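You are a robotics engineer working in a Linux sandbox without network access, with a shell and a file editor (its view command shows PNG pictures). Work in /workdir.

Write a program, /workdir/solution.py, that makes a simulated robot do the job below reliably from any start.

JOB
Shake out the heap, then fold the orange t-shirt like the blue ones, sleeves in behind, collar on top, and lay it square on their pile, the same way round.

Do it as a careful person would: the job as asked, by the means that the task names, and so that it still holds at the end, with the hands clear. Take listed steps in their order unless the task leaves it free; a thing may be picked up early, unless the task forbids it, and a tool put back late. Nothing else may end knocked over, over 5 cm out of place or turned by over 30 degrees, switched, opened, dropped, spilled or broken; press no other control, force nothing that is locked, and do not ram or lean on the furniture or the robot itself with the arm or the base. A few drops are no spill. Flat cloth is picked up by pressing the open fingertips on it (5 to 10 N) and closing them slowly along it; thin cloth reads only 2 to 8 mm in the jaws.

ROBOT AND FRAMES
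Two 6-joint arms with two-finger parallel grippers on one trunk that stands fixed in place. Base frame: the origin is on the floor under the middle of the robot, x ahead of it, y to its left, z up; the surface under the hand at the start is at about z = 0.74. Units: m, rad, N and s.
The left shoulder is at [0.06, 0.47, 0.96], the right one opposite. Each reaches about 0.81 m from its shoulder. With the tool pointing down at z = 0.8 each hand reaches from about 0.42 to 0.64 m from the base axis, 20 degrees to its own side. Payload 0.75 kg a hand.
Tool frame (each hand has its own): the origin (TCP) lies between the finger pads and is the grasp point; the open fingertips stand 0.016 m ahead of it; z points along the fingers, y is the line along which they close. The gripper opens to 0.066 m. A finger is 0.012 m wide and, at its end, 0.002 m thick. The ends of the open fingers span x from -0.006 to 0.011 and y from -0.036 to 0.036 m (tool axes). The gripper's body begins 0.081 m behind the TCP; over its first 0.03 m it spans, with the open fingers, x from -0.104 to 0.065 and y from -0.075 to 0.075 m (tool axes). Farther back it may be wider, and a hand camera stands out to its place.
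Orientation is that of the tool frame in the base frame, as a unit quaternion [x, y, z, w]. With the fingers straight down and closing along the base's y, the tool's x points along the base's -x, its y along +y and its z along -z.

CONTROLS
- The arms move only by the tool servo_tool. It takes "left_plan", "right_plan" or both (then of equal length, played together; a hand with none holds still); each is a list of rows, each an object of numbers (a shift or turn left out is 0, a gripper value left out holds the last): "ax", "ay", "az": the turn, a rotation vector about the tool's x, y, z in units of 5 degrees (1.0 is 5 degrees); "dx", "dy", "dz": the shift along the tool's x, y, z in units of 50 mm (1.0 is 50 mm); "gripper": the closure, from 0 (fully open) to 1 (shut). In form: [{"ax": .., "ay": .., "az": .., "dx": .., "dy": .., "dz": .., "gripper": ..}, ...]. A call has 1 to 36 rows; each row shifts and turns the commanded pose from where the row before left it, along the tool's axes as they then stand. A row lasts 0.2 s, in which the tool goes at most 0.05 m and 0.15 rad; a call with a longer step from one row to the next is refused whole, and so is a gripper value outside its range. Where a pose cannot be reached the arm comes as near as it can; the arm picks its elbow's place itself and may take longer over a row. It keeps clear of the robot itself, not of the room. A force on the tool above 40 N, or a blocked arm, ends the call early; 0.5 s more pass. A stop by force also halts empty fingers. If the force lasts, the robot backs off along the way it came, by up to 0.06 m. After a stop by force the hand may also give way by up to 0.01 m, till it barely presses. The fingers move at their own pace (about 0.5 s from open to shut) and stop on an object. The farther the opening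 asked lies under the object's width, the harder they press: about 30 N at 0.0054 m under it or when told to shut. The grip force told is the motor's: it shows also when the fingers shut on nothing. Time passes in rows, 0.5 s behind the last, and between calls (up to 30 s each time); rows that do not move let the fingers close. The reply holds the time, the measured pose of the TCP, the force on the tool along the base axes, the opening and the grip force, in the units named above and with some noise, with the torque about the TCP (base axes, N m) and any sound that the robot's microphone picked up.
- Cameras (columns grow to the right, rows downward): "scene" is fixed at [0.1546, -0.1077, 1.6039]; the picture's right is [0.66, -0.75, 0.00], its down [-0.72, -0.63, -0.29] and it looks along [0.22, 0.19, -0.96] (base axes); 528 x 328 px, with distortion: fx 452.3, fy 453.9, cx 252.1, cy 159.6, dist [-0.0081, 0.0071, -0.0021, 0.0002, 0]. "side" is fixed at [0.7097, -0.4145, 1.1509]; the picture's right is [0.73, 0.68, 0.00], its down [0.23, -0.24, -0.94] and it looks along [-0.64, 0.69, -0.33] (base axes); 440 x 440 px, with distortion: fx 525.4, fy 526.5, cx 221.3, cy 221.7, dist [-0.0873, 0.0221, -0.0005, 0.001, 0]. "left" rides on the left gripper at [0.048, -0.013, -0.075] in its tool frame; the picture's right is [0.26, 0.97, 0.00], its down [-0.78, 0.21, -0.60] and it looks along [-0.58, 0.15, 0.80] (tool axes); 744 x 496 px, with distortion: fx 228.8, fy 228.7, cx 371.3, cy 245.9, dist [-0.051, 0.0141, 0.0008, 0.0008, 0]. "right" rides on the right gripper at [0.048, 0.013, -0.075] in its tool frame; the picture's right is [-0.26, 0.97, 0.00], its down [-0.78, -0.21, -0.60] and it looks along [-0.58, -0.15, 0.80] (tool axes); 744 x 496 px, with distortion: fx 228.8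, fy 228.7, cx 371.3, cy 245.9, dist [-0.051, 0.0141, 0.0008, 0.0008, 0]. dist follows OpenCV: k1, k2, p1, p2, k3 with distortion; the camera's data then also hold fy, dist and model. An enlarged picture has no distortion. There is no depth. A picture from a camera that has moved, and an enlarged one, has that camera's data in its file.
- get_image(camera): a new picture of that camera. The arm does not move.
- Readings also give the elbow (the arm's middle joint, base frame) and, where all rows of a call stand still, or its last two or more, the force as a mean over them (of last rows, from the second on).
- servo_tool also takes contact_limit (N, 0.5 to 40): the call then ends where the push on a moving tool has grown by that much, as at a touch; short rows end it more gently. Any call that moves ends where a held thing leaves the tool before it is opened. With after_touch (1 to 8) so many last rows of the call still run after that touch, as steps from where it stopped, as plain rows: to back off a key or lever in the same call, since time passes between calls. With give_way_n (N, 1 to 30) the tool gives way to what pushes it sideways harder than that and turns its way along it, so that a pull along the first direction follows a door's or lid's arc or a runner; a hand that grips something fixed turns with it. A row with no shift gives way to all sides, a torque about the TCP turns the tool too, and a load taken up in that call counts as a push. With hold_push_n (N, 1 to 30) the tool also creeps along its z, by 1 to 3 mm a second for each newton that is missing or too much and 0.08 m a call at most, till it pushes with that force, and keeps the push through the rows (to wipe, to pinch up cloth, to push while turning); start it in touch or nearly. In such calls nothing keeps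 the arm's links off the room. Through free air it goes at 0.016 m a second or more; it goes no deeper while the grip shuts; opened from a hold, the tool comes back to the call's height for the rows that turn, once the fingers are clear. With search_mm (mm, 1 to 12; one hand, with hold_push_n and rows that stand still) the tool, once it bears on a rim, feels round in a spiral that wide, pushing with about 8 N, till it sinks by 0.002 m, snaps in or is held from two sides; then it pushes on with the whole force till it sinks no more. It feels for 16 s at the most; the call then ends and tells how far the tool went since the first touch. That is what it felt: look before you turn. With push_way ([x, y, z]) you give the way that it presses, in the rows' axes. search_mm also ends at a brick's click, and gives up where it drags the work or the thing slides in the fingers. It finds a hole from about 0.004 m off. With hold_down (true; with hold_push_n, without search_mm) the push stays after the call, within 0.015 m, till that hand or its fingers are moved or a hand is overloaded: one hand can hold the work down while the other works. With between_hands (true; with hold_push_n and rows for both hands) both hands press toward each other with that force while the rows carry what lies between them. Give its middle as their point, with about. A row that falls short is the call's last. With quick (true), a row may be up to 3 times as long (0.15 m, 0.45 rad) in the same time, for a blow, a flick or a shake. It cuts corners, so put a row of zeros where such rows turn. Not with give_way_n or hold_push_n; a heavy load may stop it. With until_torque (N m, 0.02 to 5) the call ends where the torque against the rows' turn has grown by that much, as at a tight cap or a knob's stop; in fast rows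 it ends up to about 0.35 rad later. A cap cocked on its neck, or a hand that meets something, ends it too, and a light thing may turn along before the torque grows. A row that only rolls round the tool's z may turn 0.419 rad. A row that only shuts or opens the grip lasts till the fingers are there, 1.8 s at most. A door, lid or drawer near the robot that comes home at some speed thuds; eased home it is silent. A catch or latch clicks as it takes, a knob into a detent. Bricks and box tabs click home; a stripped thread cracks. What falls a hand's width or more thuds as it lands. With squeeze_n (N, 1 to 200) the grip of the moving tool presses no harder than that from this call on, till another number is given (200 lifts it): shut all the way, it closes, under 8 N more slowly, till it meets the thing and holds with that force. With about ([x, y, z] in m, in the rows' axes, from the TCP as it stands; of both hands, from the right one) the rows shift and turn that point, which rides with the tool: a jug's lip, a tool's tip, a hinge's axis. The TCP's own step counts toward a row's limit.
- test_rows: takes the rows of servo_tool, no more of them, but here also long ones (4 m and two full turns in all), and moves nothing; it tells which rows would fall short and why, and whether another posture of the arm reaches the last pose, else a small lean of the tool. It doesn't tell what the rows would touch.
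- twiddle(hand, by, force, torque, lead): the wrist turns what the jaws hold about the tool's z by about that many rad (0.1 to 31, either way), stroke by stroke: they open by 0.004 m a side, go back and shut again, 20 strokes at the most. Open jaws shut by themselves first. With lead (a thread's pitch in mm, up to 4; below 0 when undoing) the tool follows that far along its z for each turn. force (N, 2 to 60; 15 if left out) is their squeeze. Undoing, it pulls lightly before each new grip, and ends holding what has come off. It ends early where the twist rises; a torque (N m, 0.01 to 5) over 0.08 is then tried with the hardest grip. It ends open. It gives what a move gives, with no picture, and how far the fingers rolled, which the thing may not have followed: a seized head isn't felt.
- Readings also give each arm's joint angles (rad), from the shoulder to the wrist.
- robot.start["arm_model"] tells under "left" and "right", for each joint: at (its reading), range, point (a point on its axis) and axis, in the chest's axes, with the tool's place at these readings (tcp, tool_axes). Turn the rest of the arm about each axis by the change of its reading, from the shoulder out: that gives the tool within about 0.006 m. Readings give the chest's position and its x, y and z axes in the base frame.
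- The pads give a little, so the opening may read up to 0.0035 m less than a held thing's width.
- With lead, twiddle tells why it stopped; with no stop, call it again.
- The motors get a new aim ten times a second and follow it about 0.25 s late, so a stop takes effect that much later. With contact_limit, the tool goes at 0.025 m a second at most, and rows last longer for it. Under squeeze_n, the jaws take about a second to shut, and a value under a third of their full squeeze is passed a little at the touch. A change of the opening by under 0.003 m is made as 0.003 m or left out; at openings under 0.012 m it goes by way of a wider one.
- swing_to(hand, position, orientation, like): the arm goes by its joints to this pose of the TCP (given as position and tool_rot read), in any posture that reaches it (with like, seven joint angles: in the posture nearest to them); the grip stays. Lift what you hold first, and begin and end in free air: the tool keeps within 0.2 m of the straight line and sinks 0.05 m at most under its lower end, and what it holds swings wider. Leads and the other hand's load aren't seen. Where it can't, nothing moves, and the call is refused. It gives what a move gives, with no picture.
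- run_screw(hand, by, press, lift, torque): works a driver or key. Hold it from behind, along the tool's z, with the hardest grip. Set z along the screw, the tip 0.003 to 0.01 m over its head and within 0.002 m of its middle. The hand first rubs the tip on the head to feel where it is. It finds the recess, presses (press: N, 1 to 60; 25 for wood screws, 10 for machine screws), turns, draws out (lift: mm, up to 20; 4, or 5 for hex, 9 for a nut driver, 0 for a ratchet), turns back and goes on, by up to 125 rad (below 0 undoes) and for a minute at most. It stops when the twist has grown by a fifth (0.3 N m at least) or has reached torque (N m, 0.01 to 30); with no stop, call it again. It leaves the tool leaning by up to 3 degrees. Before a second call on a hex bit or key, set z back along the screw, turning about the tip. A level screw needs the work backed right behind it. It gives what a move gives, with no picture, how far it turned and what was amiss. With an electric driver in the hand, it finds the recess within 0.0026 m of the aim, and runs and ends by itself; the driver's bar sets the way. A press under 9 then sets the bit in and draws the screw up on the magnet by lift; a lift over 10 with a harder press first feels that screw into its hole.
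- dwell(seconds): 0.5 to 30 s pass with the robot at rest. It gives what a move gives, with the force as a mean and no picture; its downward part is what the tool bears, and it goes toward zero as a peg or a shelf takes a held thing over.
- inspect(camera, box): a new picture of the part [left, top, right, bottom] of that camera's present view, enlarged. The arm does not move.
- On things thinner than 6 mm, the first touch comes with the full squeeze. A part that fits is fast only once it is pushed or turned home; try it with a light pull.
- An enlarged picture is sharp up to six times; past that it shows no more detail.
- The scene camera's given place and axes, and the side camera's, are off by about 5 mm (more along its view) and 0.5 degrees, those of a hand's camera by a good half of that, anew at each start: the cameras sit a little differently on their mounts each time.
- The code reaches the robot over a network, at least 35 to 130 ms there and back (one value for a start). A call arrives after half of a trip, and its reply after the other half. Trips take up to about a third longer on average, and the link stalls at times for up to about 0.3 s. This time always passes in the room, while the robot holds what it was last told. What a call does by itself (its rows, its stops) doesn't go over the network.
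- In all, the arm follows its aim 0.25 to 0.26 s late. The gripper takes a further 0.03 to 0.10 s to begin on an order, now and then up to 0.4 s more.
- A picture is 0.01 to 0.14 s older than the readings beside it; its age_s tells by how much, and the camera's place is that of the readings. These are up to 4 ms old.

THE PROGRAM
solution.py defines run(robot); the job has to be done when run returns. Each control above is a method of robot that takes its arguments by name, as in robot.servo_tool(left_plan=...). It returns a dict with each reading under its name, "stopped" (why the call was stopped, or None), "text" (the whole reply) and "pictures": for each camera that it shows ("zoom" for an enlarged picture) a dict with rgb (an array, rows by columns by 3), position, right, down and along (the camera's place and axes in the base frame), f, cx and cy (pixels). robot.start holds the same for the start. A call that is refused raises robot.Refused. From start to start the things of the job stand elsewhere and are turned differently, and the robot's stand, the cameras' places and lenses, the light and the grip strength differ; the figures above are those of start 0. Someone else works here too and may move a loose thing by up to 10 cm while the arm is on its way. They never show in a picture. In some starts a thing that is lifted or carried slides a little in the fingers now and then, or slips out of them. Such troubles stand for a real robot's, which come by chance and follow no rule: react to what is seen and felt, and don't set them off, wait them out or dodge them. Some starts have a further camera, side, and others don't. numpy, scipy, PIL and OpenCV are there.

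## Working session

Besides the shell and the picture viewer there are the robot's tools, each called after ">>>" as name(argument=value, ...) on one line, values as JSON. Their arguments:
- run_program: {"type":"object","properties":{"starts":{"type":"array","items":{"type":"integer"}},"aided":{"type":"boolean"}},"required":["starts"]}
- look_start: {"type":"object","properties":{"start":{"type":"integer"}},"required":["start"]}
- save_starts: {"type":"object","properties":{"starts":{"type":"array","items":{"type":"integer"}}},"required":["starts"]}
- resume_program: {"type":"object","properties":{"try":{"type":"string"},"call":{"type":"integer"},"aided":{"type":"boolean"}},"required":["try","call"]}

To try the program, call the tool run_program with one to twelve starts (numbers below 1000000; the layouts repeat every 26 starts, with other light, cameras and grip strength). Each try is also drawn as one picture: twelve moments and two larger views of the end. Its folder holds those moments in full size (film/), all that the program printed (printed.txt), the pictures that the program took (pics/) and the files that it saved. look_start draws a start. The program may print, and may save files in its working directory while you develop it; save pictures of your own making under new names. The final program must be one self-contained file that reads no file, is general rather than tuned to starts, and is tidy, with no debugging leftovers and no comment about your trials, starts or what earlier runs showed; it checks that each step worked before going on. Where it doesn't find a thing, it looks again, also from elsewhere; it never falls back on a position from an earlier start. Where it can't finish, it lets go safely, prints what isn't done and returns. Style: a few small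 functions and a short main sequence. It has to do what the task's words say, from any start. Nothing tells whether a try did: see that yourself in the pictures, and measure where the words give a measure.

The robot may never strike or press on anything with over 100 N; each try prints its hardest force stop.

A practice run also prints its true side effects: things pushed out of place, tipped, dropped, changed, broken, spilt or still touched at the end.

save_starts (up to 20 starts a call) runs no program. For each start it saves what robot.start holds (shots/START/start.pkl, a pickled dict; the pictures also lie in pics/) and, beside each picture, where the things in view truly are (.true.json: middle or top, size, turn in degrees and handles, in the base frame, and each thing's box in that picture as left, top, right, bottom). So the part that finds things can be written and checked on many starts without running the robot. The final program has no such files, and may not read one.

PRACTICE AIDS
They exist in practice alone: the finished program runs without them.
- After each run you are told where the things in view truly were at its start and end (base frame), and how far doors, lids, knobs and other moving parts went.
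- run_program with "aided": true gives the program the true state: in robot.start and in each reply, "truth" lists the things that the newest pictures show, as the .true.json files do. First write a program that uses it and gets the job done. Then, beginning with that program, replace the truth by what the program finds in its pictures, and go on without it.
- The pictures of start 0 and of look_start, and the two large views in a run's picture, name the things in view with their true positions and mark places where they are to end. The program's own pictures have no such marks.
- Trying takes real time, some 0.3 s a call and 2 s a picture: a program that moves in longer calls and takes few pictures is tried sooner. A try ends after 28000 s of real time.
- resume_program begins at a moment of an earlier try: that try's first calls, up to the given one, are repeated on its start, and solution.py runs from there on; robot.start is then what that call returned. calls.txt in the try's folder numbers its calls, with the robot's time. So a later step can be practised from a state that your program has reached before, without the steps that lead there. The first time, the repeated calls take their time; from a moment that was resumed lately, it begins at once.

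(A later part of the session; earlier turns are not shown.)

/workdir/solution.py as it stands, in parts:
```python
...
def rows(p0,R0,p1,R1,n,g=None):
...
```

>>> run_program(starts=[11], aided=true)

```text
start 11: the program ran to its end; ended at 28 s after 22 calls; force stops 0; side effects: try tee is still touched; picture: runs/005_start11/film.png
truly, at the start (base frame, m): orange t-shirt middle [0.326, 0.001, 0.774], its own corners (two of the hem, then the upper outer ends) [[0.256, 0.001, 0.742], [0.313, 0.0, 0.741], [0.354, -0.092, 0.741], [0.265, 0.083, 0.745]], the middle of its top edge [0.418, -0.004, 0.742], 21% lying open; folded blue t-shirt middle [0.413, -0.558, 0.779], turned -89.0 degrees; folded blue t-shirt middle [0.423, -0.554, 0.758], turned -91.0 degrees; pile board middle [0.418, -0.553, 0.744], turned -90.0 degrees
truly, at the end (base frame, m): orange t-shirt middle [0.346, -0.003, 0.908], its own corners (two of the hem, then the upper outer ends) [[0.297, -0.041, 0.836], [0.33, -0.01, 0.884], [0.4, -0.046, 0.864], [0.243, 0.02, 0.748]], the middle of its top edge [0.443, 0.023, 0.842], 14% lying open; folded blue t-shirt middle [0.413, -0.558, 0.779], turned -89.0 degrees; folded blue t-shirt middle [0.423, -0.554, 0.758], turned -91.0 degrees; pile board middle [0.418, -0.553, 0.744], turned -90.0 degrees
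: 'pile board', 'centre': [0.418, -0.553, 0.744], 'size': [0.24, 0.28, 0.008], 'yaw': -90.0, 'tilt': 0, 'foot_top_z': [0.74, 0.748]}], 'pictures': {}}
dwell 11.8 17.5 [0.3499, 0.4006, 1.0898] [0.0, 1.0, -0.005, -0.004] [0.3491, -0.3988, 1.0959] [0.0, 1.0, 0.002, -0.002] [4.0, -1.6, 0.8] None []
over 14.0 20.9 [0.3304, 0.0049, 0.9206] [0.003, 1.0, 0.006, 0.003] [0.3492, -0.3989, 1.0964] [0.0, 1.0, 0.002, -0.001] [-7.3, 11.7, -1.8] None []
grab 33.7 25.5 [0.3335, -0.0053, 0.8009] [-0.003, 1.0, -0.003, 0.002] [0.3491, -0.3989, 1.0968] [0.0, 1.0, 0.002, -0.001] [-2.9, 2.8, 1.0] None []
time: 25.5
left_position: [0.3335, -0.0053, 0.8009]
left_tool_rot: [-0.003, 1.0, -0.003, 0.002]
left_ft_force: [-2.9, 2.8, 1.0]
left_mean force: [-1.66, 2.94, 1.58]
left_torque: [-0.06, -0.11, -0.02]
left_opening: 0.0083
left_finger_force: 23.4
left_joint angles: [1.049, 0.866, 0.0, 1.073, 0.002, 1.196, 1.054]
left_elbow: [0.1931, 0.2391, 1.109]
right_position: [0.3491, -0.3989, 1.0968]
right_tool_rot: [0.0, 1.0, 0.002, -0.001]
right_ft_force: [1.8, 1.1, -0.4]
right_mean force: [1.03, 0.76, -1.23]
right_torque: [-0.06, -0.03, -0.11]
right_opening: 0.066
right_finger_force: 0.1
right_joint angles: [0.237, -0.197, 0.0, 1.665, 0.005, 1.676, 0.237]
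right_elbow: [0.06, -0.4699, 1.2659]
left joints allow a turn about the tool's z of: [4.014, -1.92]
chest position: [-0.0, -0.0, 0.9599]
chest axes: [[1.0, 0.0, 0.0], [0.0, 1.0, 0.0], [0.0, 0.0, 1.0]]
lift 45.3 27.7 [0.3623, -0.003, 0.9852] [-0.006, 1.0, 0.0, -0.001] [0.3491, -0.3989, 1.097] [0.0, 1.0, 0.002, -0.001] [1.9, -5.0, -0.2] None []
time: 27.7
left_position: [0.3623, -0.003, 0.9852]
left_tool_rot: [-0.006, 1.0, 0.0, -0.001]
left_ft_force: [1.9, -5.0, -0.2]
left_torque: [0.12, 0.01, 0.14]
left_opening: 0.008
left_finger_force: 23.4
left_joint angles: [1.002, 0.935, 0.0, 0.314, 0.002, 1.894, 1.012]
left_elbow: [0.2091, 0.2371, 1.0899]
left hand out of reach, approached as far as the arm can: row 7 (row 7: the arm is stretched; short by 0.01 m and 0.0 rad)
right_position: [0.3491, -0.3989, 1.097]
right_tool_rot: [0.0, 1.0, 0.002, -0.001]
right_ft_force: [1.2, 1.3, -1.3]
right_torque: [-0.03, -0.06, -0.1]
right_opening: 0.066
right_finger_force: 0.0
right_joint angles: [0.237, -0.197, 0.0, 1.665, 0.005, 1.676, 0.237]
right_elbow: [0.06, -0.4699, 1.2659]
left joints allow a turn about the tool's z of: [4.014, -1.92]
chest position: [-0.0, -0.0, 0.9599]
chest axes: [[1.0, 0.0, 0.0], [0.0, 1.0, 0.0], [0.0, 0.0, 1.0]]
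49.23409628868103
```

View /workdir/runs/005_start11/film.png

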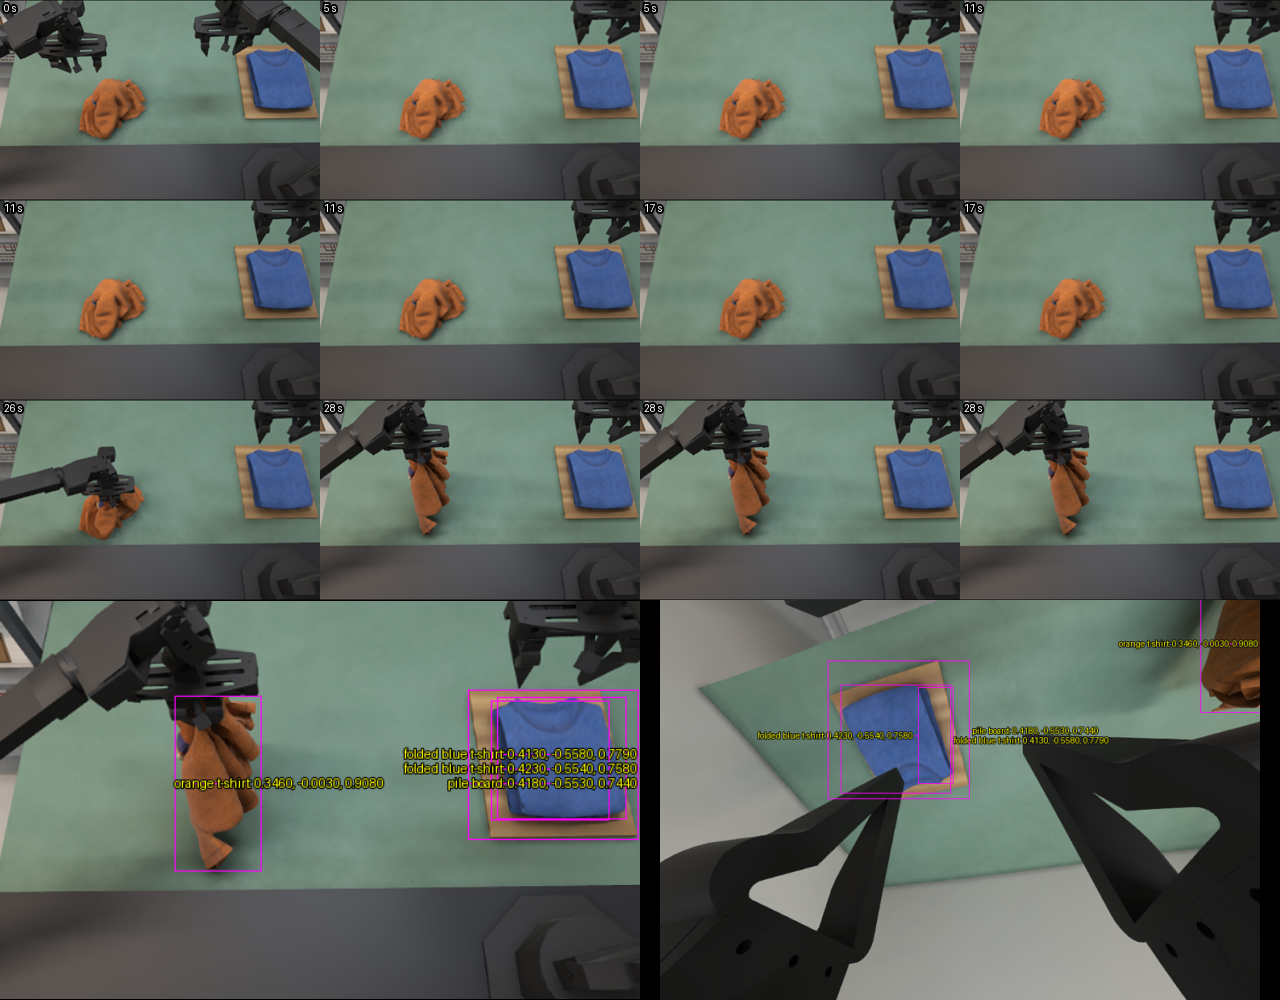

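```bash
cd /workdir; grep -n -A12 "^2mm" runs/005_start11/printed.txt | tail -12 | cut -c1-700; ls runs/005_start11/pics
```

```text
36-taken dict_keys(['stopped', 'text', 'taken', 'truth', 'pictures'])
37-2.35 times; it has an f, cx and cy of its own {'position': array([-0.0043, -0.1281,  1.5877]), 'right': array([-0.005, -1.   ,  0.   ]), 'down': array([-0.9206,  0.0046, -0.3905]), 'along': array([ 0.3905, -0.002 , -0.9206]), 'f': 1062.4, 'cx': 410.1, 'cy': 116.0, 'age_s': 0.107, 'rgb': (328, 528, 3)}
38-1.00 times; it has an f, cx and cy of its own {'position': array([-0.0043, -0.1281,  1.5877]), 'right': array([-0.005, -1.   ,  0.   ]), 'down': array([-0.9206,  0.0046, -0.3905]), 'along': array([ 0.3905, -0.002 , -0.9206]), 'f': 450.6, 'cx': 252.2, 'cy': 159.1, 'age_s': 0.104, 'rgb': (328, 528, 3)}
39-{'stopped': None, 'text': 'left hand would fall short: row 1 (row 1: joint 5 at its end (1 is at the shoulder); short by 0.289 m and 0.0 rad; no clear posture reaches the last pose from here)', 'left hand would fall short': 'row 1 (row 1: joint 5 at its end (1 is at the shoulder); short by 0.289 m and 0.0 rad; no clear posture reaches the last pose from here)', 'truth': [{'name': 'orange t-shirt', 'centre': [0.326, 0.001, 0.774], 'corners': [[0.218, 0.02, 0.753], [0.317, -0.108, 0.749], [0.428, -0.022, 0.742], [0.284, 0.102, 0.745]], 'top_z': 0.86, 'own_corners': [[0.256, 0.001, 0.742], [0.313, 0.0, 0.741], [0.354, -0.092, 0.741], [0.265, 0.083, 0.745]], 'lies_open': 0.21, 'neck': [0.418,
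40-dwell 11.8 17.5 [0.3499, 0.4006, 1.0898] [0.0, 1.0, -0.005, -0.004] [0.3491, -0.3988, 1.0959] [0.0, 1.0, 0.002, -0.002] [4.0, -1.6, 0.8] None []
41-over 14.0 20.9 [0.3304, 0.0049, 0.9206] [0.003, 1.0, 0.006, 0.003] [0.3492, -0.3989, 1.0964] [0.0, 1.0, 0.002, -0.001] [-7.3, 11.7, -1.8] None []
42-grab 33.7 25.5 [0.3335, -0.0053, 0.8009] [-0.003, 1.0, -0.003, 0.002] [0.3491, -0.3989, 1.0968] [0.0, 1.0, 0.002, -0.001] [-2.9, 2.8, 1.0] None []
43-time: 25.5
44-left_position: [0.3335, -0.0053, 0.8009]
45-left_tool_rot: [-0.003, 1.0, -0.003, 0.002]
46-left_ft_force: [-2.9, 2.8, 1.0]
47-left_mean force: [-1.66, 2.94, 1.58]
000_left.json
000_left.png
000_right.json
000_right.png
000_scene.json
000_scene.png
000_side.json
000_side.png
014_scene.json
014_scene.png
015_zoom.json
015_zoom.png
016_zoom.json
016_zoom.png
024_side.json
024_side.png
025_right.json
025_right.png
026_scene.json
026_scene.png
```

>>> save_starts(starts=[26,27,28,29,39,41,43,69,95,121,1000,1001,1002,1003,1004,1005,1006,1007,1008,1009])

```text
shots/26: start.pkl, pics/000_scene.true.json, pics/000_right.true.json, pics/000_left.true.json, pics/000_side.true.json
shots/27: start.pkl, pics/000_scene.true.json, pics/000_right.true.json, pics/000_left.true.json, pics/000_side.true.json
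shots/28: start.pkl, pics/000_scene.true.json, pics/000_right.true.json, pics/000_left.true.json, pics/000_side.true.json
shots/29: start.pkl, pics/000_scene.true.json, pics/000_right.true.json, pics/000_left.true.json, pics/000_side.true.json
shots/39: start.pkl, pics/000_scene.true.json, pics/000_right.true.json, pics/000_left.true.json, pics/000_side.true.json
shots/41: start.pkl, pics/000_scene.true.json, pics/000_right.true.json, pics/000_left.true.json, pics/000_side.true.json
shots/43: start.pkl, pics/000_scene.true.json, pics/000_right.true.json, pics/000_left.true.json, pics/000_side.true.json
shots/69: start.pkl, pics/000_scene.true.json, pics/000_right.true.json, pics/000_left.true.json, pics/000_side.true.json
shots/95: start.pkl, pics/000_scene.true.json, pics/000_right.true.json, pics/000_left.true.json, pics/000_side.true.json
shots/121: start.pkl, pics/000_scene.true.json, pics/000_right.true.json, pics/000_left.true.json, pics/000_side.true.json
shots/1000: start.pkl, pics/000_scene.true.json, pics/000_right.true.json, pics/000_left.true.json, pics/000_side.true.json
shots/1001: start.pkl, pics/000_scene.true.json, pics/000_right.true.json, pics/000_left.true.json, pics/000_side.true.json
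shots/1002: start.pkl, pics/000_scene.true.json, pics/000_right.true.json, pics/000_left.true.json, pics/000_side.true.json
shots/1003: start.pkl, pics/000_scene.true.json, pics/000_right.true.json, pics/000_left.true.json, pics/000_side.true.json
shots/1004: start.pkl, pics/000_scene.true.json, pics/000_right.true.json, pics/000_left.true.json, pics/000_side.true.json
shots/1005: start.pkl, pics/000_scene.true.json, pics/000_right.true.json, pics/000_left.true.json, pics/000_side.true.json
shots/1006: start.pkl, pics/000_scene.true.json, pics/000_right.true.json, pics/000_left.true.json, pics/000_side.true.json
shots/1007: start.pkl, pics/000_scene.true.json, pics/000_right.true.json, pics/000_left.true.json, pics/000_side.true.json
shots/1008: start.pkl, pics/000_scene.true.json, pics/000_right.true.json, pics/000_left.true.json, pics/000_side.true.json
shots/1009: start.pkl, pics/000_scene.true.json, pics/000_right.true.json, pics/000_left.true.json, pics/000_side.true.json
```

```bash
cd /workdir; cat > dev/topv.py <<'EOF'
import pickle,json,numpy as np,cv2,sys
def project(cam,P):
    d=P-np.array(cam['position']); z=d@np.array(cam['along'])
    x=d@np.array(cam['right'])/z; y=d@np.array(cam['down'])/z
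    r2=x*x+y*y
    if 'dist' in cam:
        k1,k2,p1,p2,k3=cam['dist']; s=1+k1*r2+k2*r2*r2+k3*r2**3
        x,y=x*s+2*p1*x*y+p2*(r2+2*x*x), y*s+p1*(r2+2*y*y)+2*p2*x*y
    u=cam['f']*x+cam['cx']; v=cam.get('fy',cam['f'])*y+cam['cy']
    bad=(z<=0.01)|(r2>5)
    return np.where(bad,-1e4,u),np.where(bad,-1e4,v)
def top(cam,res=0.005,x0=0.0,x1=1.05,y0=-0.95,y1=0.75,z=0.74):
    X,Y=np.meshgrid(np.arange(x1,x0,-res),np.arange(y1,y0,-res),indexing='ij')
    u,v=project(cam,np.stack([X,Y,np.full_like(X,z)],-1))
    return cv2.remap(cam['rgb'],u.astype('f4'),v.astype('f4'),cv2.INTER_LINEAR)
if __name__=='__main__':
    ims=[]
    for i in map(int,sys.argv[1:]):
        s=pickle.load(open(f'shots/{i}/start.pkl','rb'))
        a=top(s['pictures']['scene'])
        m=a.sum(-1)==0
        for h in('left','right'):
            b=top(s['pictures'][h]); k=m&(b.max(-1)>70); a[k]=b[k]*0.6
        a=a[:,:,::-1].copy()
        for sy in(.47,-.47): cv2.circle(a,(int((.75-sy)/.005),int((1.05-.06)/.005)),int(.606/.005),(0,0,255),1)
        cv2.putText(a,str(i)+('' if 'side' in s['pictures'] else ' noside'),(5,20),0,0.7,(0,255,255),2)
        ims.append(a)
    while len(ims)%6: ims.append(ims[0]*0)
    cv2.imwrite('t.png',np.vstack([np.hstack(ims[r:r+6]) for r in range(0,len(ims),6)]))
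EOF
python3 dev/topv.py $(seq 0 25) 26 27 28 29 39 41 43 69 95 121
```

```text
(no output)
```

View /workdir/t.png

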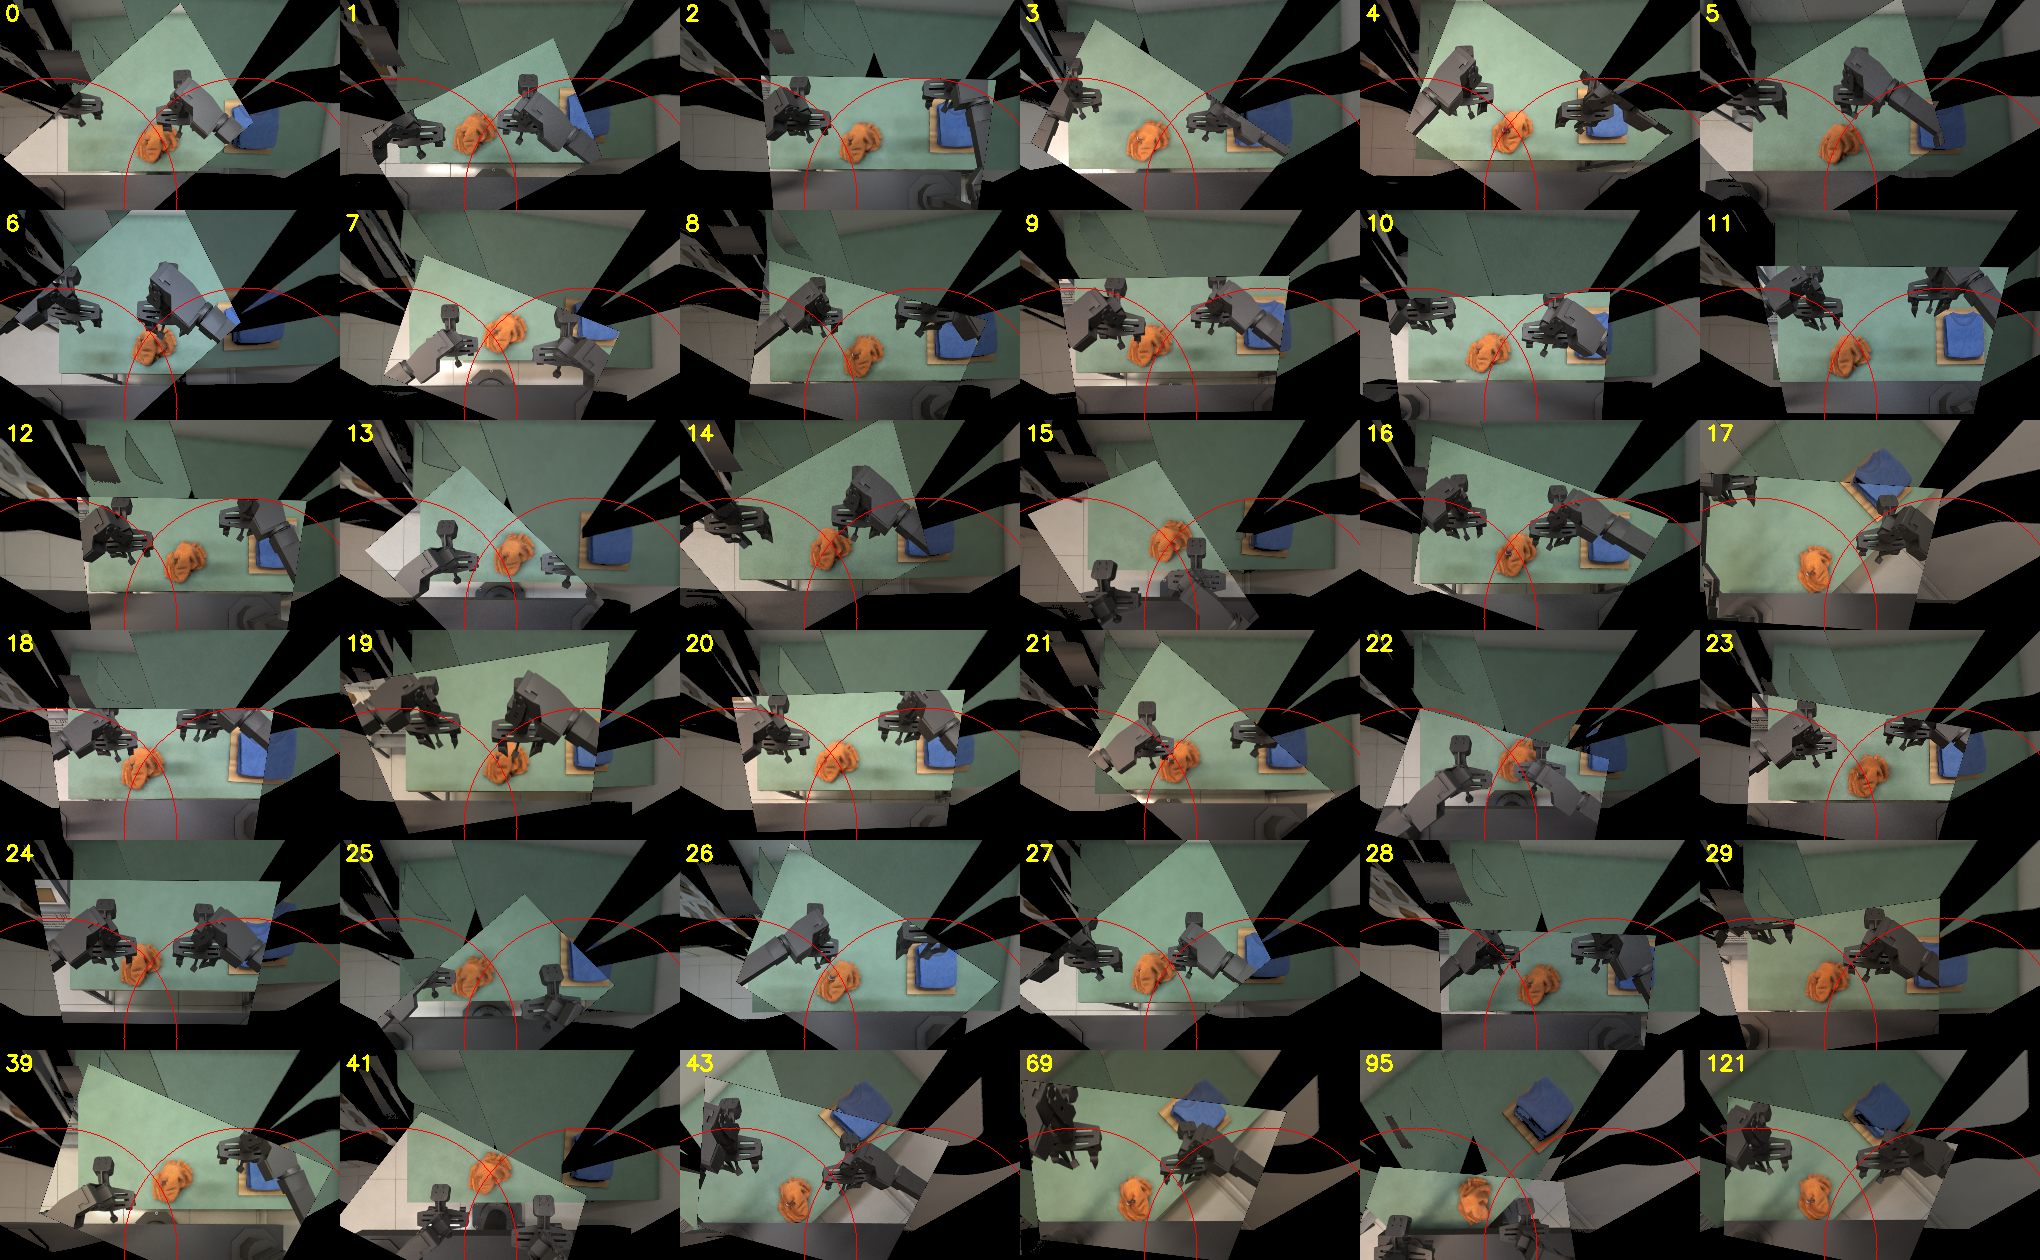

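```bash
cd /workdir; cat > dev/lib0.py <<'EOF'
import time
import numpy as np, cv2
from scipy.spatial.transform import Rotation as Rot
HANDS=('left','right'); SIDE={'left':1,'right':-1}
TABLE=0.74
def unit(v): v=np.asarray(v,float); return v/np.linalg.norm(v)
def shoulder(h): return np.array([0.06,0.47*SIDE[h],0.96])
def ik(h,p,R):
    """joint angles (waist, shoulder, elbow, roll, pitch, twist) for the right-arm sign convention, or None"""
    M=R.as_matrix(); w=np.asarray(p)-0.2*M[:,2]-shoulder(h)
    az=np.arctan2(w[1],w[0]); r=np.hypot(w[0],w[1]); d=np.linalg.norm(w)
    a,b=0.306,0.300
    if d>a+b-1e-4 or d<0.05: return None
    th=np.arctan2(r,w[2]); up=th-np.arccos((a*a+d*d-b*b)/(2*a*d)); fore=th+np.arccos((b*b+d*d-a*a)/(2*b*d))
    F=Rot.from_euler('ZY',[az,fore])
    e=(F.inv()*R).as_euler('ZYZ')
    return np.array([az,up-0.1974,fore-up+0.1974,e[0],e[1],e[2]])
def margin(h,p,R):
    M=R.as_matrix(); w=np.asarray(p)-0.2*M[:,2]-shoulder(h)
    m=(0.600-np.linalg.norm(w))
    q=ik(h,p,R)
    if q is None: return min(m,-0.005)
    return min(m,(1.2217-q[1])*0.2,(2.199-q[4])*0.2,(3.0-abs(q[5]))*0.2,(3.0-q[2])*.2)
def orient(yaw,tilt=0.0,toward=0.0):
    """fingers down, closing along the horizontal direction yaw+90deg; then leaned so the fingers point toward azimuth 'toward'"""
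    R=Rot.from_euler('z',yaw)*Rot.from_quat([0,1,0,0])
    return Rot.from_rotvec(tilt*np.array([np.sin(toward),-np.cos(toward),0]))*R
def radial(h,p): d=np.asarray(p)[:2]-shoulder(h)[:2]; return np.arctan2(d[1],d[0])
def lean(h,p,yaw,m=0.015,t0=0):
    for t in np.radians(np.arange(t0,95,3)):
        R=orient(yaw,t,radial(h,p))
        if margin(h,p,R)>m: return R
    print('UNREACHABLE',h,p); return orient(yaw,np.radians(45),radial(h,p))
class Bot:
    def __init__(s,robot):
        s.robot=robot; s.t0=time.time(); s.note(robot.start)
        s.cmd={h:s.pose(h) for h in HANDS}
    def note(s,r):
        if 'time' in r: s.r=r
        if r.get('truth'):
            for t in r['truth']:
                if t['name'].startswith('orange'): s.tee=t
        return r
    def pose(s,h): return np.array(s.r[h+'_position']),Rot.from_quat(s.r[h+'_tool_rot'])
    def pic(s,c):
        return s.note(s.robot.get_image(camera=c))['pictures'][c]
    def log(s,tag):
        r=s.r
        print(f"[{tag}] t={r['time']:.1f} real={time.time()-s.t0:.0f}",*[f"{h[0]}:{np.round(r[h+'_position'],3).tolist()} e={np.round((s.pose(h)[0]-s.cmd[h][0])*1000).astype(int).tolist()} o={r[h+'_opening']*1000:.1f} F={r[h+'_ft_force']}" for h in HANDS],r['stopped'] or '',[k for k in r if 'reach' in k or 'sound' in k] or '')
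    def play(s,paths,**kw):
        """paths: hand -> list of (p,R,grip)"""
        n=max(len(v) for v in paths.values())
        for i in range(0,n,36):
            args={}
            for h,path in paths.items():
                p,R=s.cmd[h]; rows=[]
                for k in range(i,min(i+36,n)):
                    pk,Rk,g=path[min(k,len(path)-1)]
                    d=R.inv().apply(pk-p)/0.05; a=(R.inv()*Rk).as_rotvec()/np.radians(5)
                    row=dict(zip(('dx','dy','dz','ax','ay','az'),map(float,[*d,*a])))
                    if g is not None: row['gripper']=float(g)
                    rows.append(row); p,R=np.array(pk,float),Rk
                args[h+'_plan']=rows; s.cmd[h]=(p,R)
            r=s.note(s.robot.servo_tool(**args,**kw))
            if r['stopped'] or any('reach' in k for k in r):
                print('STOP',r['stopped'],{k:v for k,v in r.items() if 'reach' in k})
                for h in paths: s.cmd[h]=s.pose(h)
                break
        return r
    def path(s,keys,step=0.045,turn=0.14):
        """keys: list of dict hand -> (p,R,grip) (+ 'n', 'step'); straight pieces between them"""
        hs=[h for h in HANDS if any(h in k for k in keys)]
        cur={h:(*s.cmd[h],None) for h in hs}; out={h:[] for h in hs}
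        for k in keys:
            nxt={}
            for h in hs:
                p,R,g=k.get(h,(None,None,None))
                nxt[h]=(cur[h][0] if p is None else np.array(p,float),cur[h][1] if R is None else R,g)
            n=max([k.get('n',1)]+[int(np.ceil(max(np.linalg.norm(nxt[h][0]-cur[h][0])/k.get('step',step),(cur[h][1].inv()*nxt[h][1]).magnitude()/k.get('turn',turn))-1e-6)) for h in hs])
            for h in hs:
                rv=(cur[h][1].inv()*nxt[h][1]).as_rotvec()
                for i in range(1,n+1):
                    out[h].append((cur[h][0]+(nxt[h][0]-cur[h][0])*i/n,cur[h][1]*Rot.from_rotvec(rv*i/n),nxt[h][2]))
            cur=nxt
        return out
    def go(s,*keys,tag='go',**kw):
        r=s.play(s.path(keys),**kw); s.log(tag); return r
EOF
cat > dev/e2.py <<'EOF'
def run(robot):
    b=Bot(robot); tee=b.tee
    for h in HANDS: print(ik(h,*b.pose(h)),b.r[h+'_joint angles'])
    c=np.array(tee['centre']); oc=np.array(tee['own_corners'])
    tg={'right':oc[2],'left':oc[3]}
    P={};R={}
    for h in HANDS:
        d=unit((c-tg[h])[:2]); P[h]=np.array([*(tg[h][:2]+0.005*d),TABLE+0.016])
        R[h]=lean(h,P[h],0.0,t0=15)
    up=np.array([0,0,0.12])
    b.go({h:(P[h]+up,R[h],0.3) for h in HANDS},tag='over')
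    for c_ in('left','right','scene'): b.pic(c_)
    b.go({**{h:(P[h]-[0,0,0.004],R[h],0.3) for h in HANDS},'step':0.03},tag='down')
    for c_ in('left','right'): b.pic(c_)
    b.go({**{h:(None,None,1) for h in HANDS},'n':2},tag='shut')
    Q={h:np.array([0.42,0.15*SIDE[h],1.25]) for h in HANDS}
    b.go({h:(Q[h],lean(h,Q[h],0.0,t0=50),None) for h in HANDS},tag='lift')
    for c_ in('scene','side'): b.pic(c_)
    print(b.tee)
    for w in (0.2,0.24):
        Q={h:np.array([0.42,w*SIDE[h],1.25]) for h in HANDS}
        b.go({h:(Q[h],None,None) for h in HANDS},tag='spread')
        for c_ in('scene','side'): b.pic(c_)
        print(b.tee)
EOF
cat > mk <<'EOF'
#!/bin/bash
cat "$@" > /workdir/solution.py; python3 -m py_compile /workdir/solution.py; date
EOF
chmod +x mk; ./mk dev/lib0.py dev/e2.py
```

```text
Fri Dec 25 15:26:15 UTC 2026
```

>>> run_program(starts=[11,4,24], aided=true)

```text
start 11: the program ran to its end; ended at 16 s after 17 calls; force stops 0; side effects: try tee is still touched; picture: runs/007_start11/film.png
truly, at the start (base frame, m): orange t-shirt middle [0.326, 0.001, 0.774], its own corners (two of the hem, then the upper outer ends) [[0.256, 0.001, 0.742], [0.313, 0.0, 0.741], [0.354, -0.092, 0.741], [0.265, 0.083, 0.745]], the middle of its top edge [0.418, -0.004, 0.742], 21% lying open; folded blue t-shirt middle [0.413, -0.558, 0.779], turned -89.0 degrees; folded blue t-shirt middle [0.423, -0.554, 0.758], turned -91.0 degrees; pile board middle [0.418, -0.553, 0.744], turned -90.0 degrees
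truly, at the end (base frame, m): orange t-shirt middle [0.413, 0.051, 1.161], its own corners (two of the hem, then the upper outer ends) [[0.396, 0.216, 0.992], [0.403, -0.078, 0.974], [0.416, -0.213, 1.217], [0.419, 0.212, 1.231]], the middle of its top edge [0.425, 0.033, 1.133], 17% lying open
[-9.66938730e-01  5.73393984e-01  1.01128097e+00 -1.21212736e-03
  1.57968780e+00 -9.58935750e-01] [0.967, 0.574, 0.0, 1.011, 0.002, 1.58, 0.96]
[4.86820749e-01 3.03050870e-02 1.73892433e+00 1.33192755e-03
 1.39201678e+00 4.82571019e-01] [0.487, 0.031, 0.0, 1.738, 0.0, 1.391, 0.483]
[over] t=2.0 real=1 l:[0.27, 0.08, 0.873] e=[2, 1, -3] o=46.0 F=[5.0, -7.9, -2.9] r:[0.355, -0.09, 0.875] e=[2, -3, -1] o=46.0 F=[-3.4, -4.5, 1.5]  
[down] t=4.0 real=8 l:[0.273, 0.075, 0.762] e=[5, -4, 10] o=45.8 F=[-2.3, 6.4, 13.0] r:[0.358, -0.086, 0.763] e=[5, 1, 11] o=46.7 F=[-4.5, -6.2, 20.5]  
[shut] t=10.2 real=44 l:[0.272, 0.075, 0.758] e=[4, -4, 6] o=7.1 F=[-0.6, 3.3, 5.2] r:[0.361, -0.087, 0.761] e=[9, 0, 9] o=2.3 F=[-1.4, -4.6, 10.7]  
[lift] t=13.2 real=62 l:[0.419, 0.152, 1.248] e=[-1, 2, -2] o=6.9 F=[-6.2, 4.3, -7.2] r:[0.417, -0.147, 1.239] e=[-3, 3, -11] o=2.3 F=[-3.0, -1.9, -5.1]  
{'name': 'orange t-shirt', 'centre': [0.436, 0.023, 1.155], 'corners': [[0.386, 0.149, 1.232], [0.411, -0.145, 1.22], [0.476, -0.138, 1.175], [0.472, 0.182, 1.191]], 'top_z': 1.261, 'own_corners': [[0.398, 0.084, 0.99], [0.439, 0.001, 1.065], [0.421, -0.141, 1.211], [0.424, 0.139, 1.236]], 'lies_open': 0.21, 'neck': [0.491, 0.047, 1.103]}
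[spread] t=14.5 real=76 l:[0.42, 0.198, 1.247] e=[0, -2, -3] o=6.9 F=[5.2, -6.3, 5.7] r:[0.42, -0.196, 1.245] e=[0, 4, -5] o=2.3 F=[6.1, 6.4, 5.9]  
{'name': 'orange t-shirt', 'centre': [0.434, 0.05, 1.148], 'corners': [[0.413, -0.193, 1.224], [0.44, -0.189, 1.225], [0.465, 0.206, 1.183], [0.389, 0.198, 1.229]], 'top_z': 1.259, 'own_corners': [[0.46, 0.142, 0.998], [0.391, -0.048, 0.951], [0.423, -0.186, 1.216], [0.426, 0.186, 1.234]], 'lies_open': 0.19, 'neck': [0.459, 0.05, 1.119]}
[spread] t=15.6 real=85 l:[0.415, 0.226, 1.246] e=[-5, -14, -4] o=7.6 F=[5.6, -10.6, 5.4] r:[0.414, -0.225, 1.247] e=[-6, 15, -3] o=2.3 F=[5.9, 11.3, 5.5]  
{'name': 'orange t-shirt', 'centre': [0.414, 0.052, 1.161], 'corners': [[0.382, 0.229, 1.227], [0.406, -0.223, 1.225], [0.426, -0.221, 1.235], [0.429, 0.235, 1.211]], 'top_z': 1.254, 'own_corners': [[0.408, 0.215, 0.992], [0.406, -0.077, 0.973], [0.416, -0.213, 1.217], [0.419, 0.212, 1.231]], 'lies_open': 0.17, 'neck': [0.426, 0.033, 1.133]}

start 4: the program ran to its end; ended at 16 s after 17 calls; force stops 0; side effects: try tee is still touched; picture: runs/007_start4/film.png
truly, at the start (base frame, m): orange t-shirt middle [0.39, -0.004, 0.774], its own corners (two of the hem, then the upper outer ends) [[0.321, -0.012, 0.742], [0.377, -0.006, 0.741], [0.429, -0.094, 0.741], [0.321, 0.07, 0.745]], the middle of its top edge [0.482, 0.001, 0.742], 21% lying open; folded blue t-shirt middle [0.463, -0.46, 0.779], turned -88.0 degrees; folded blue t-shirt middle [0.473, -0.455, 0.758], turned -91.0 degrees; pile board middle [0.468, -0.455, 0.744], turned -90.0 degrees
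truly, at the end (base frame, m): orange t-shirt middle [0.412, 0.041, 1.153], its own corners (two of the hem, then the upper outer ends) [[0.357, -0.051, 1.135], [0.392, -0.119, 1.166], [0.479, -0.036, 0.995], [0.399, 0.183, 1.235]], the middle of its top edge [0.443, 0.179, 1.07], 27% lying open
[-0.70636275  0.1228479   1.50727977 -0.00253458  1.5329488  -0.70423964] [0.707, 0.124, 0.0, 1.506, 0.002, 1.532, 0.703]
[ 9.00152302e-01  2.57950512e-01  1.41593738e+00 -2.65354163e-04
  1.49050571e+00  8.96176606e-01] [0.901, 0.26, 0.0, 1.414, 0.0, 1.491, 0.895]
[over] t=1.7 real=1 l:[0.326, 0.068, 0.879] e=[2, 1, 3] o=46.0 F=[-1.3, 4.3, 1.9] r:[0.426, -0.088, 0.881] e=[-1, 2, 5] o=46.0 F=[-3.0, -2.4, 2.4]  
[down] t=3.8 real=9 l:[0.329, 0.062, 0.763] e=[5, -4, 11] o=45.9 F=[-0.3, 2.9, 10.1] r:[0.429, -0.084, 0.762] e=[2, 5, 10] o=45.9 F=[-0.3, -0.6, 8.0]  
[shut] t=9.9 real=48 l:[0.328, 0.062, 0.76] e=[3, -4, 8] o=4.9 F=[0.0, 0.0, 4.1] r:[0.429, -0.082, 0.759] e=[2, 7, 7] o=6.2 F=[0.1, -0.8, 5.4]  
[lift] t=12.9 real=70 l:[0.416, 0.15, 1.249] e=[-4, 0, -1] o=4.8 F=[-7.4, 4.3, -7.4] r:[0.417, -0.147, 1.239] e=[-3, 3, -11] o=2.9 F=[-2.1, 1.1, -6.6]  
{'name': 'orange t-shirt', 'centre': [0.431, 0.021, 1.149], 'corners': [[0.372, -0.149, 1.205], [0.426, -0.165, 1.158], [0.494, 0.163, 1.189], [0.388, 0.148, 1.231]], 'top_z': 1.263, 'own_corners': [[0.373, -0.068, 1.092], [0.421, -0.164, 1.126], [0.454, -0.007, 0.932], [0.42, 0.141, 1.24]], 'lies_open': 0.21, 'neck': [0.477, 0.147, 1.088]}
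[spread] t=14.3 real=80 l:[0.408, 0.174, 1.244] e=[-12, -26, -6] o=4.9 F=[6.2, -18.3, 7.9] r:[0.405, -0.176, 1.245] e=[-15, 24, -5] o=2.9 F=[6.3, 18.1, 6.9]  
{'name': 'orange t-shirt', 'centre': [0.424, 0.015, 1.165], 'corners': [[0.369, -0.177, 1.214], [0.416, -0.195, 1.141], [0.486, 0.185, 1.184], [0.379, 0.172, 1.226]], 'top_z': 1.258, 'own_corners': [[0.351, -0.06, 1.126], [0.41, -0.196, 1.132], [0.453, -0.04, 0.966], [0.411, 0.165, 1.236]], 'lies_open': 0.27, 'neck': [0.469, 0.148, 1.087]}
[spread] t=15.4 real=93 l:[0.397, 0.192, 1.244] e=[-23, -48, -6] o=4.9 F=[7.9, -29.4, 7.1] r:[0.395, -0.196, 1.244] e=[-25, 44, -6] o=2.7 F=[8.1, 28.9, 5.9]  
{'name': 'orange t-shirt', 'centre': [0.411, 0.04, 1.153], 'corners': [[0.366, 0.188, 1.223], [0.376, -0.206, 1.224], [0.412, -0.176, 1.224], [0.44, 0.227, 1.178]], 'top_z': 1.257, 'own_corners': [[0.359, -0.052, 1.135], [0.393, -0.124, 1.161], [0.478, -0.035, 0.993], [0.399, 0.183, 1.235]], 'lies_open': 0.27, 'neck': [0.434, 0.177, 1.069]}

start 24: the program ran to its end; ended at 15 s after 17 calls; force stops 0; side effects: try tee is still touched; picture: runs/007_start24/film.png
truly, at the start (base frame, m): orange t-shirt middle [0.424, 0.057, 0.774], its own corners (two of the hem, then the upper outer ends) [[0.355, 0.051, 0.742], [0.411, 0.055, 0.741], [0.46, -0.034, 0.741], [0.358, 0.133, 0.745]], the middle of its top edge [0.516, 0.059, 0.742], 21% lying open
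truly, at the end (base frame, m): orange t-shirt middle [0.42, -0.159, 0.993], its own corners (two of the hem, then the upper outer ends) [[0.386, -0.19, 1.051], [0.454, -0.243, 1.12], [0.415, -0.198, 0.898], [0.399, -0.042, 0.889]], the middle of its top edge [0.428, -0.103, 0.829], 18% lying open
[-9.05595558e-01  2.92902428e-01  1.28554559e+00 -1.11837274e-03
  1.58437468e+00 -9.03598873e-01] [0.906, 0.295, 0.0, 1.283, 0.002, 1.585, 0.902]
[ 9.01418292e-01  2.64374520e-01  1.37615351e+00 -2.35895582e-04
  1.52386589e+00  8.97432050e-01] [0.901, 0.265, 0.0, 1.375, 0.002, 1.524, 0.897]
[over] t=1.6 real=1 l:[0.36, 0.125, 0.884] e=[-1, -5, 8] o=46.1 F=[-0.1, -1.4, 2.8] r:[0.453, -0.029, 0.874] e=[-5, 0, -2] o=46.1 F=[-9.3, -9.5, -0.1]  
[down] t=3.3 real=9 l:[0.364, 0.122, 0.766] e=[3, -8, 14] o=45.8 F=[-5.0, 5.3, 16.7] r:[0.46, -0.023, 0.761] e=[2, 6, 9] o=46.1 F=[-0.8, -1.6, 5.6]  
[shut] t=9.1 real=46 l:[0.366, 0.122, 0.762] e=[5, -7, 10] o=7.0 F=[-1.1, 2.6, 9.9] r:[0.46, -0.023, 0.759] e=[2, 6, 7] o=2.6 F=[-0.1, 1.5, 4.2]  
[lift] t=12.2 real=63 l:[0.416, 0.151, 1.248] e=[-4, 1, -2] o=6.7 F=[-5.2, 4.4, -6.9] r:[0.42, -0.149, 1.239] e=[1, 1, -11] o=2.6 F=[-0.8, 0.8, -5.4]  
{'name': 'orange t-shirt', 'centre': [0.435, 0.032, 1.127], 'corners': [[0.402, -0.171, 1.215], [0.418, -0.169, 1.197], [0.506, 0.153, 1.104], [0.435, 0.193, 1.182]], 'top_z': 1.257, 'own_corners': [[0.386, -0.049, 1.07], [0.426, -0.135, 1.11], [0.471, -0.017, 0.925], [0.422, 0.137, 1.234]], 'lies_open': 0.21, 'neck': [0.471, 0.164, 1.069]}
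[spread] t=13.2 real=69 l:[0.41, 0.181, 1.243] e=[-10, -19, -7] o=7.2 F=[5.7, -14.2, 5.2] r:[0.412, -0.183, 1.245] e=[-9, 17, -5] o=2.6 F=[6.4, 13.8, 7.3]  
{'name': 'orange t-shirt', 'centre': [0.42, 0.035, 1.138], 'corners': [[0.402, -0.199, 1.216], [0.407, -0.199, 1.208], [0.462, 0.205, 1.164], [0.434, 0.219, 1.174]], 'top_z': 1.252, 'own_corners': [[0.359, -0.056, 1.115], [0.423, -0.14, 1.12], [0.452, -0.047, 0.962], [0.416, 0.167, 1.229]], 'lies_open': 0.22, 'neck': [0.452, 0.172, 1.06]}
STOP stopped in row 1 (left hand): the held thing left the tool; the commanded pose is now the measured one {}
[spread] t=15.0 real=80 l:[0.42, 0.24, 1.246] e=[0, 0, 0] o=0.0 F=[-3.0, 0.3, 0.0] r:[0.423, -0.243, 1.246] e=[0, 0, 0] o=2.3 F=[-1.4, -1.6, -2.3] stopped in row 1 (left hand): the held thing left the tool; the commanded pose is now the measured one 
{'name': 'orange t-shirt', 'centre': [0.421, -0.157, 0.993], 'corners': [[0.331, -0.149, 0.924], [0.431, -0.262, 1.197], [0.483, -0.059, 0.892], [0.399, -0.038, 0.898]], 'top_z': 1.241, 'own_corners': [[0.386, -0.188, 1.051], [0.454, -0.242, 1.119], [0.415, -0.196, 0.898], [0.402, -0.04, 0.891]], 'lies_open': 0.18, 'neck': [0.43, -0.1, 0.83]}
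```

```bash
cd /workdir; cat > dev/sheet.py <<'EOF'
import sys,glob,cv2,numpy as np,os
# usage: sheet.py cols height files...
cols=int(sys.argv[1]);H=int(sys.argv[2]);ims=[]
for f in sys.argv[3:]:
    im=cv2.imread(f); im=cv2.resize(im,(int(im.shape[1]*H/im.shape[0]),H),interpolation=cv2.INTER_AREA if H<im.shape[0] else cv2.INTER_CUBIC)
    parts=f.split('/'); cv2.putText(im,([p for p in parts if 'start' in p] or [''])[0].split('start')[-1]+' '+os.path.basename(f)[:-4],(3,14),0,0.45,(0,255,255),1); ims.append(im)
rows=[np.hstack(ims[i:i+cols]) for i in range(0,len(ims),cols)]
W=max(r.shape[1] for r in rows)
cv2.imwrite('/workdir/t.png',np.vstack([np.pad(r,((0,0),(0,W-r.shape[1]),(0,0))) for r in rows]))
EOF
ls runs/007_start11/pics/*.png | xargs -n1 basename | tr '\n' ' '; P=runs/007_start11/pics; python3 dev/sheet.py 3 380 $(ls $P/*.png | tail -11 | sed -n '1p;2p;4p;5p;6p;7p;10p;11p') $(ls runs/007_start24/pics/*.png | tail -3 | head -1)
```

```text
000_left.png 000_right.png 000_scene.png 000_side.png 002_left.png 003_right.png 004_scene.png 006_left.png 007_right.png 011_scene.png 012_side.png 014_scene.png 015_side.png 017_scene.png 018_side.png 
```

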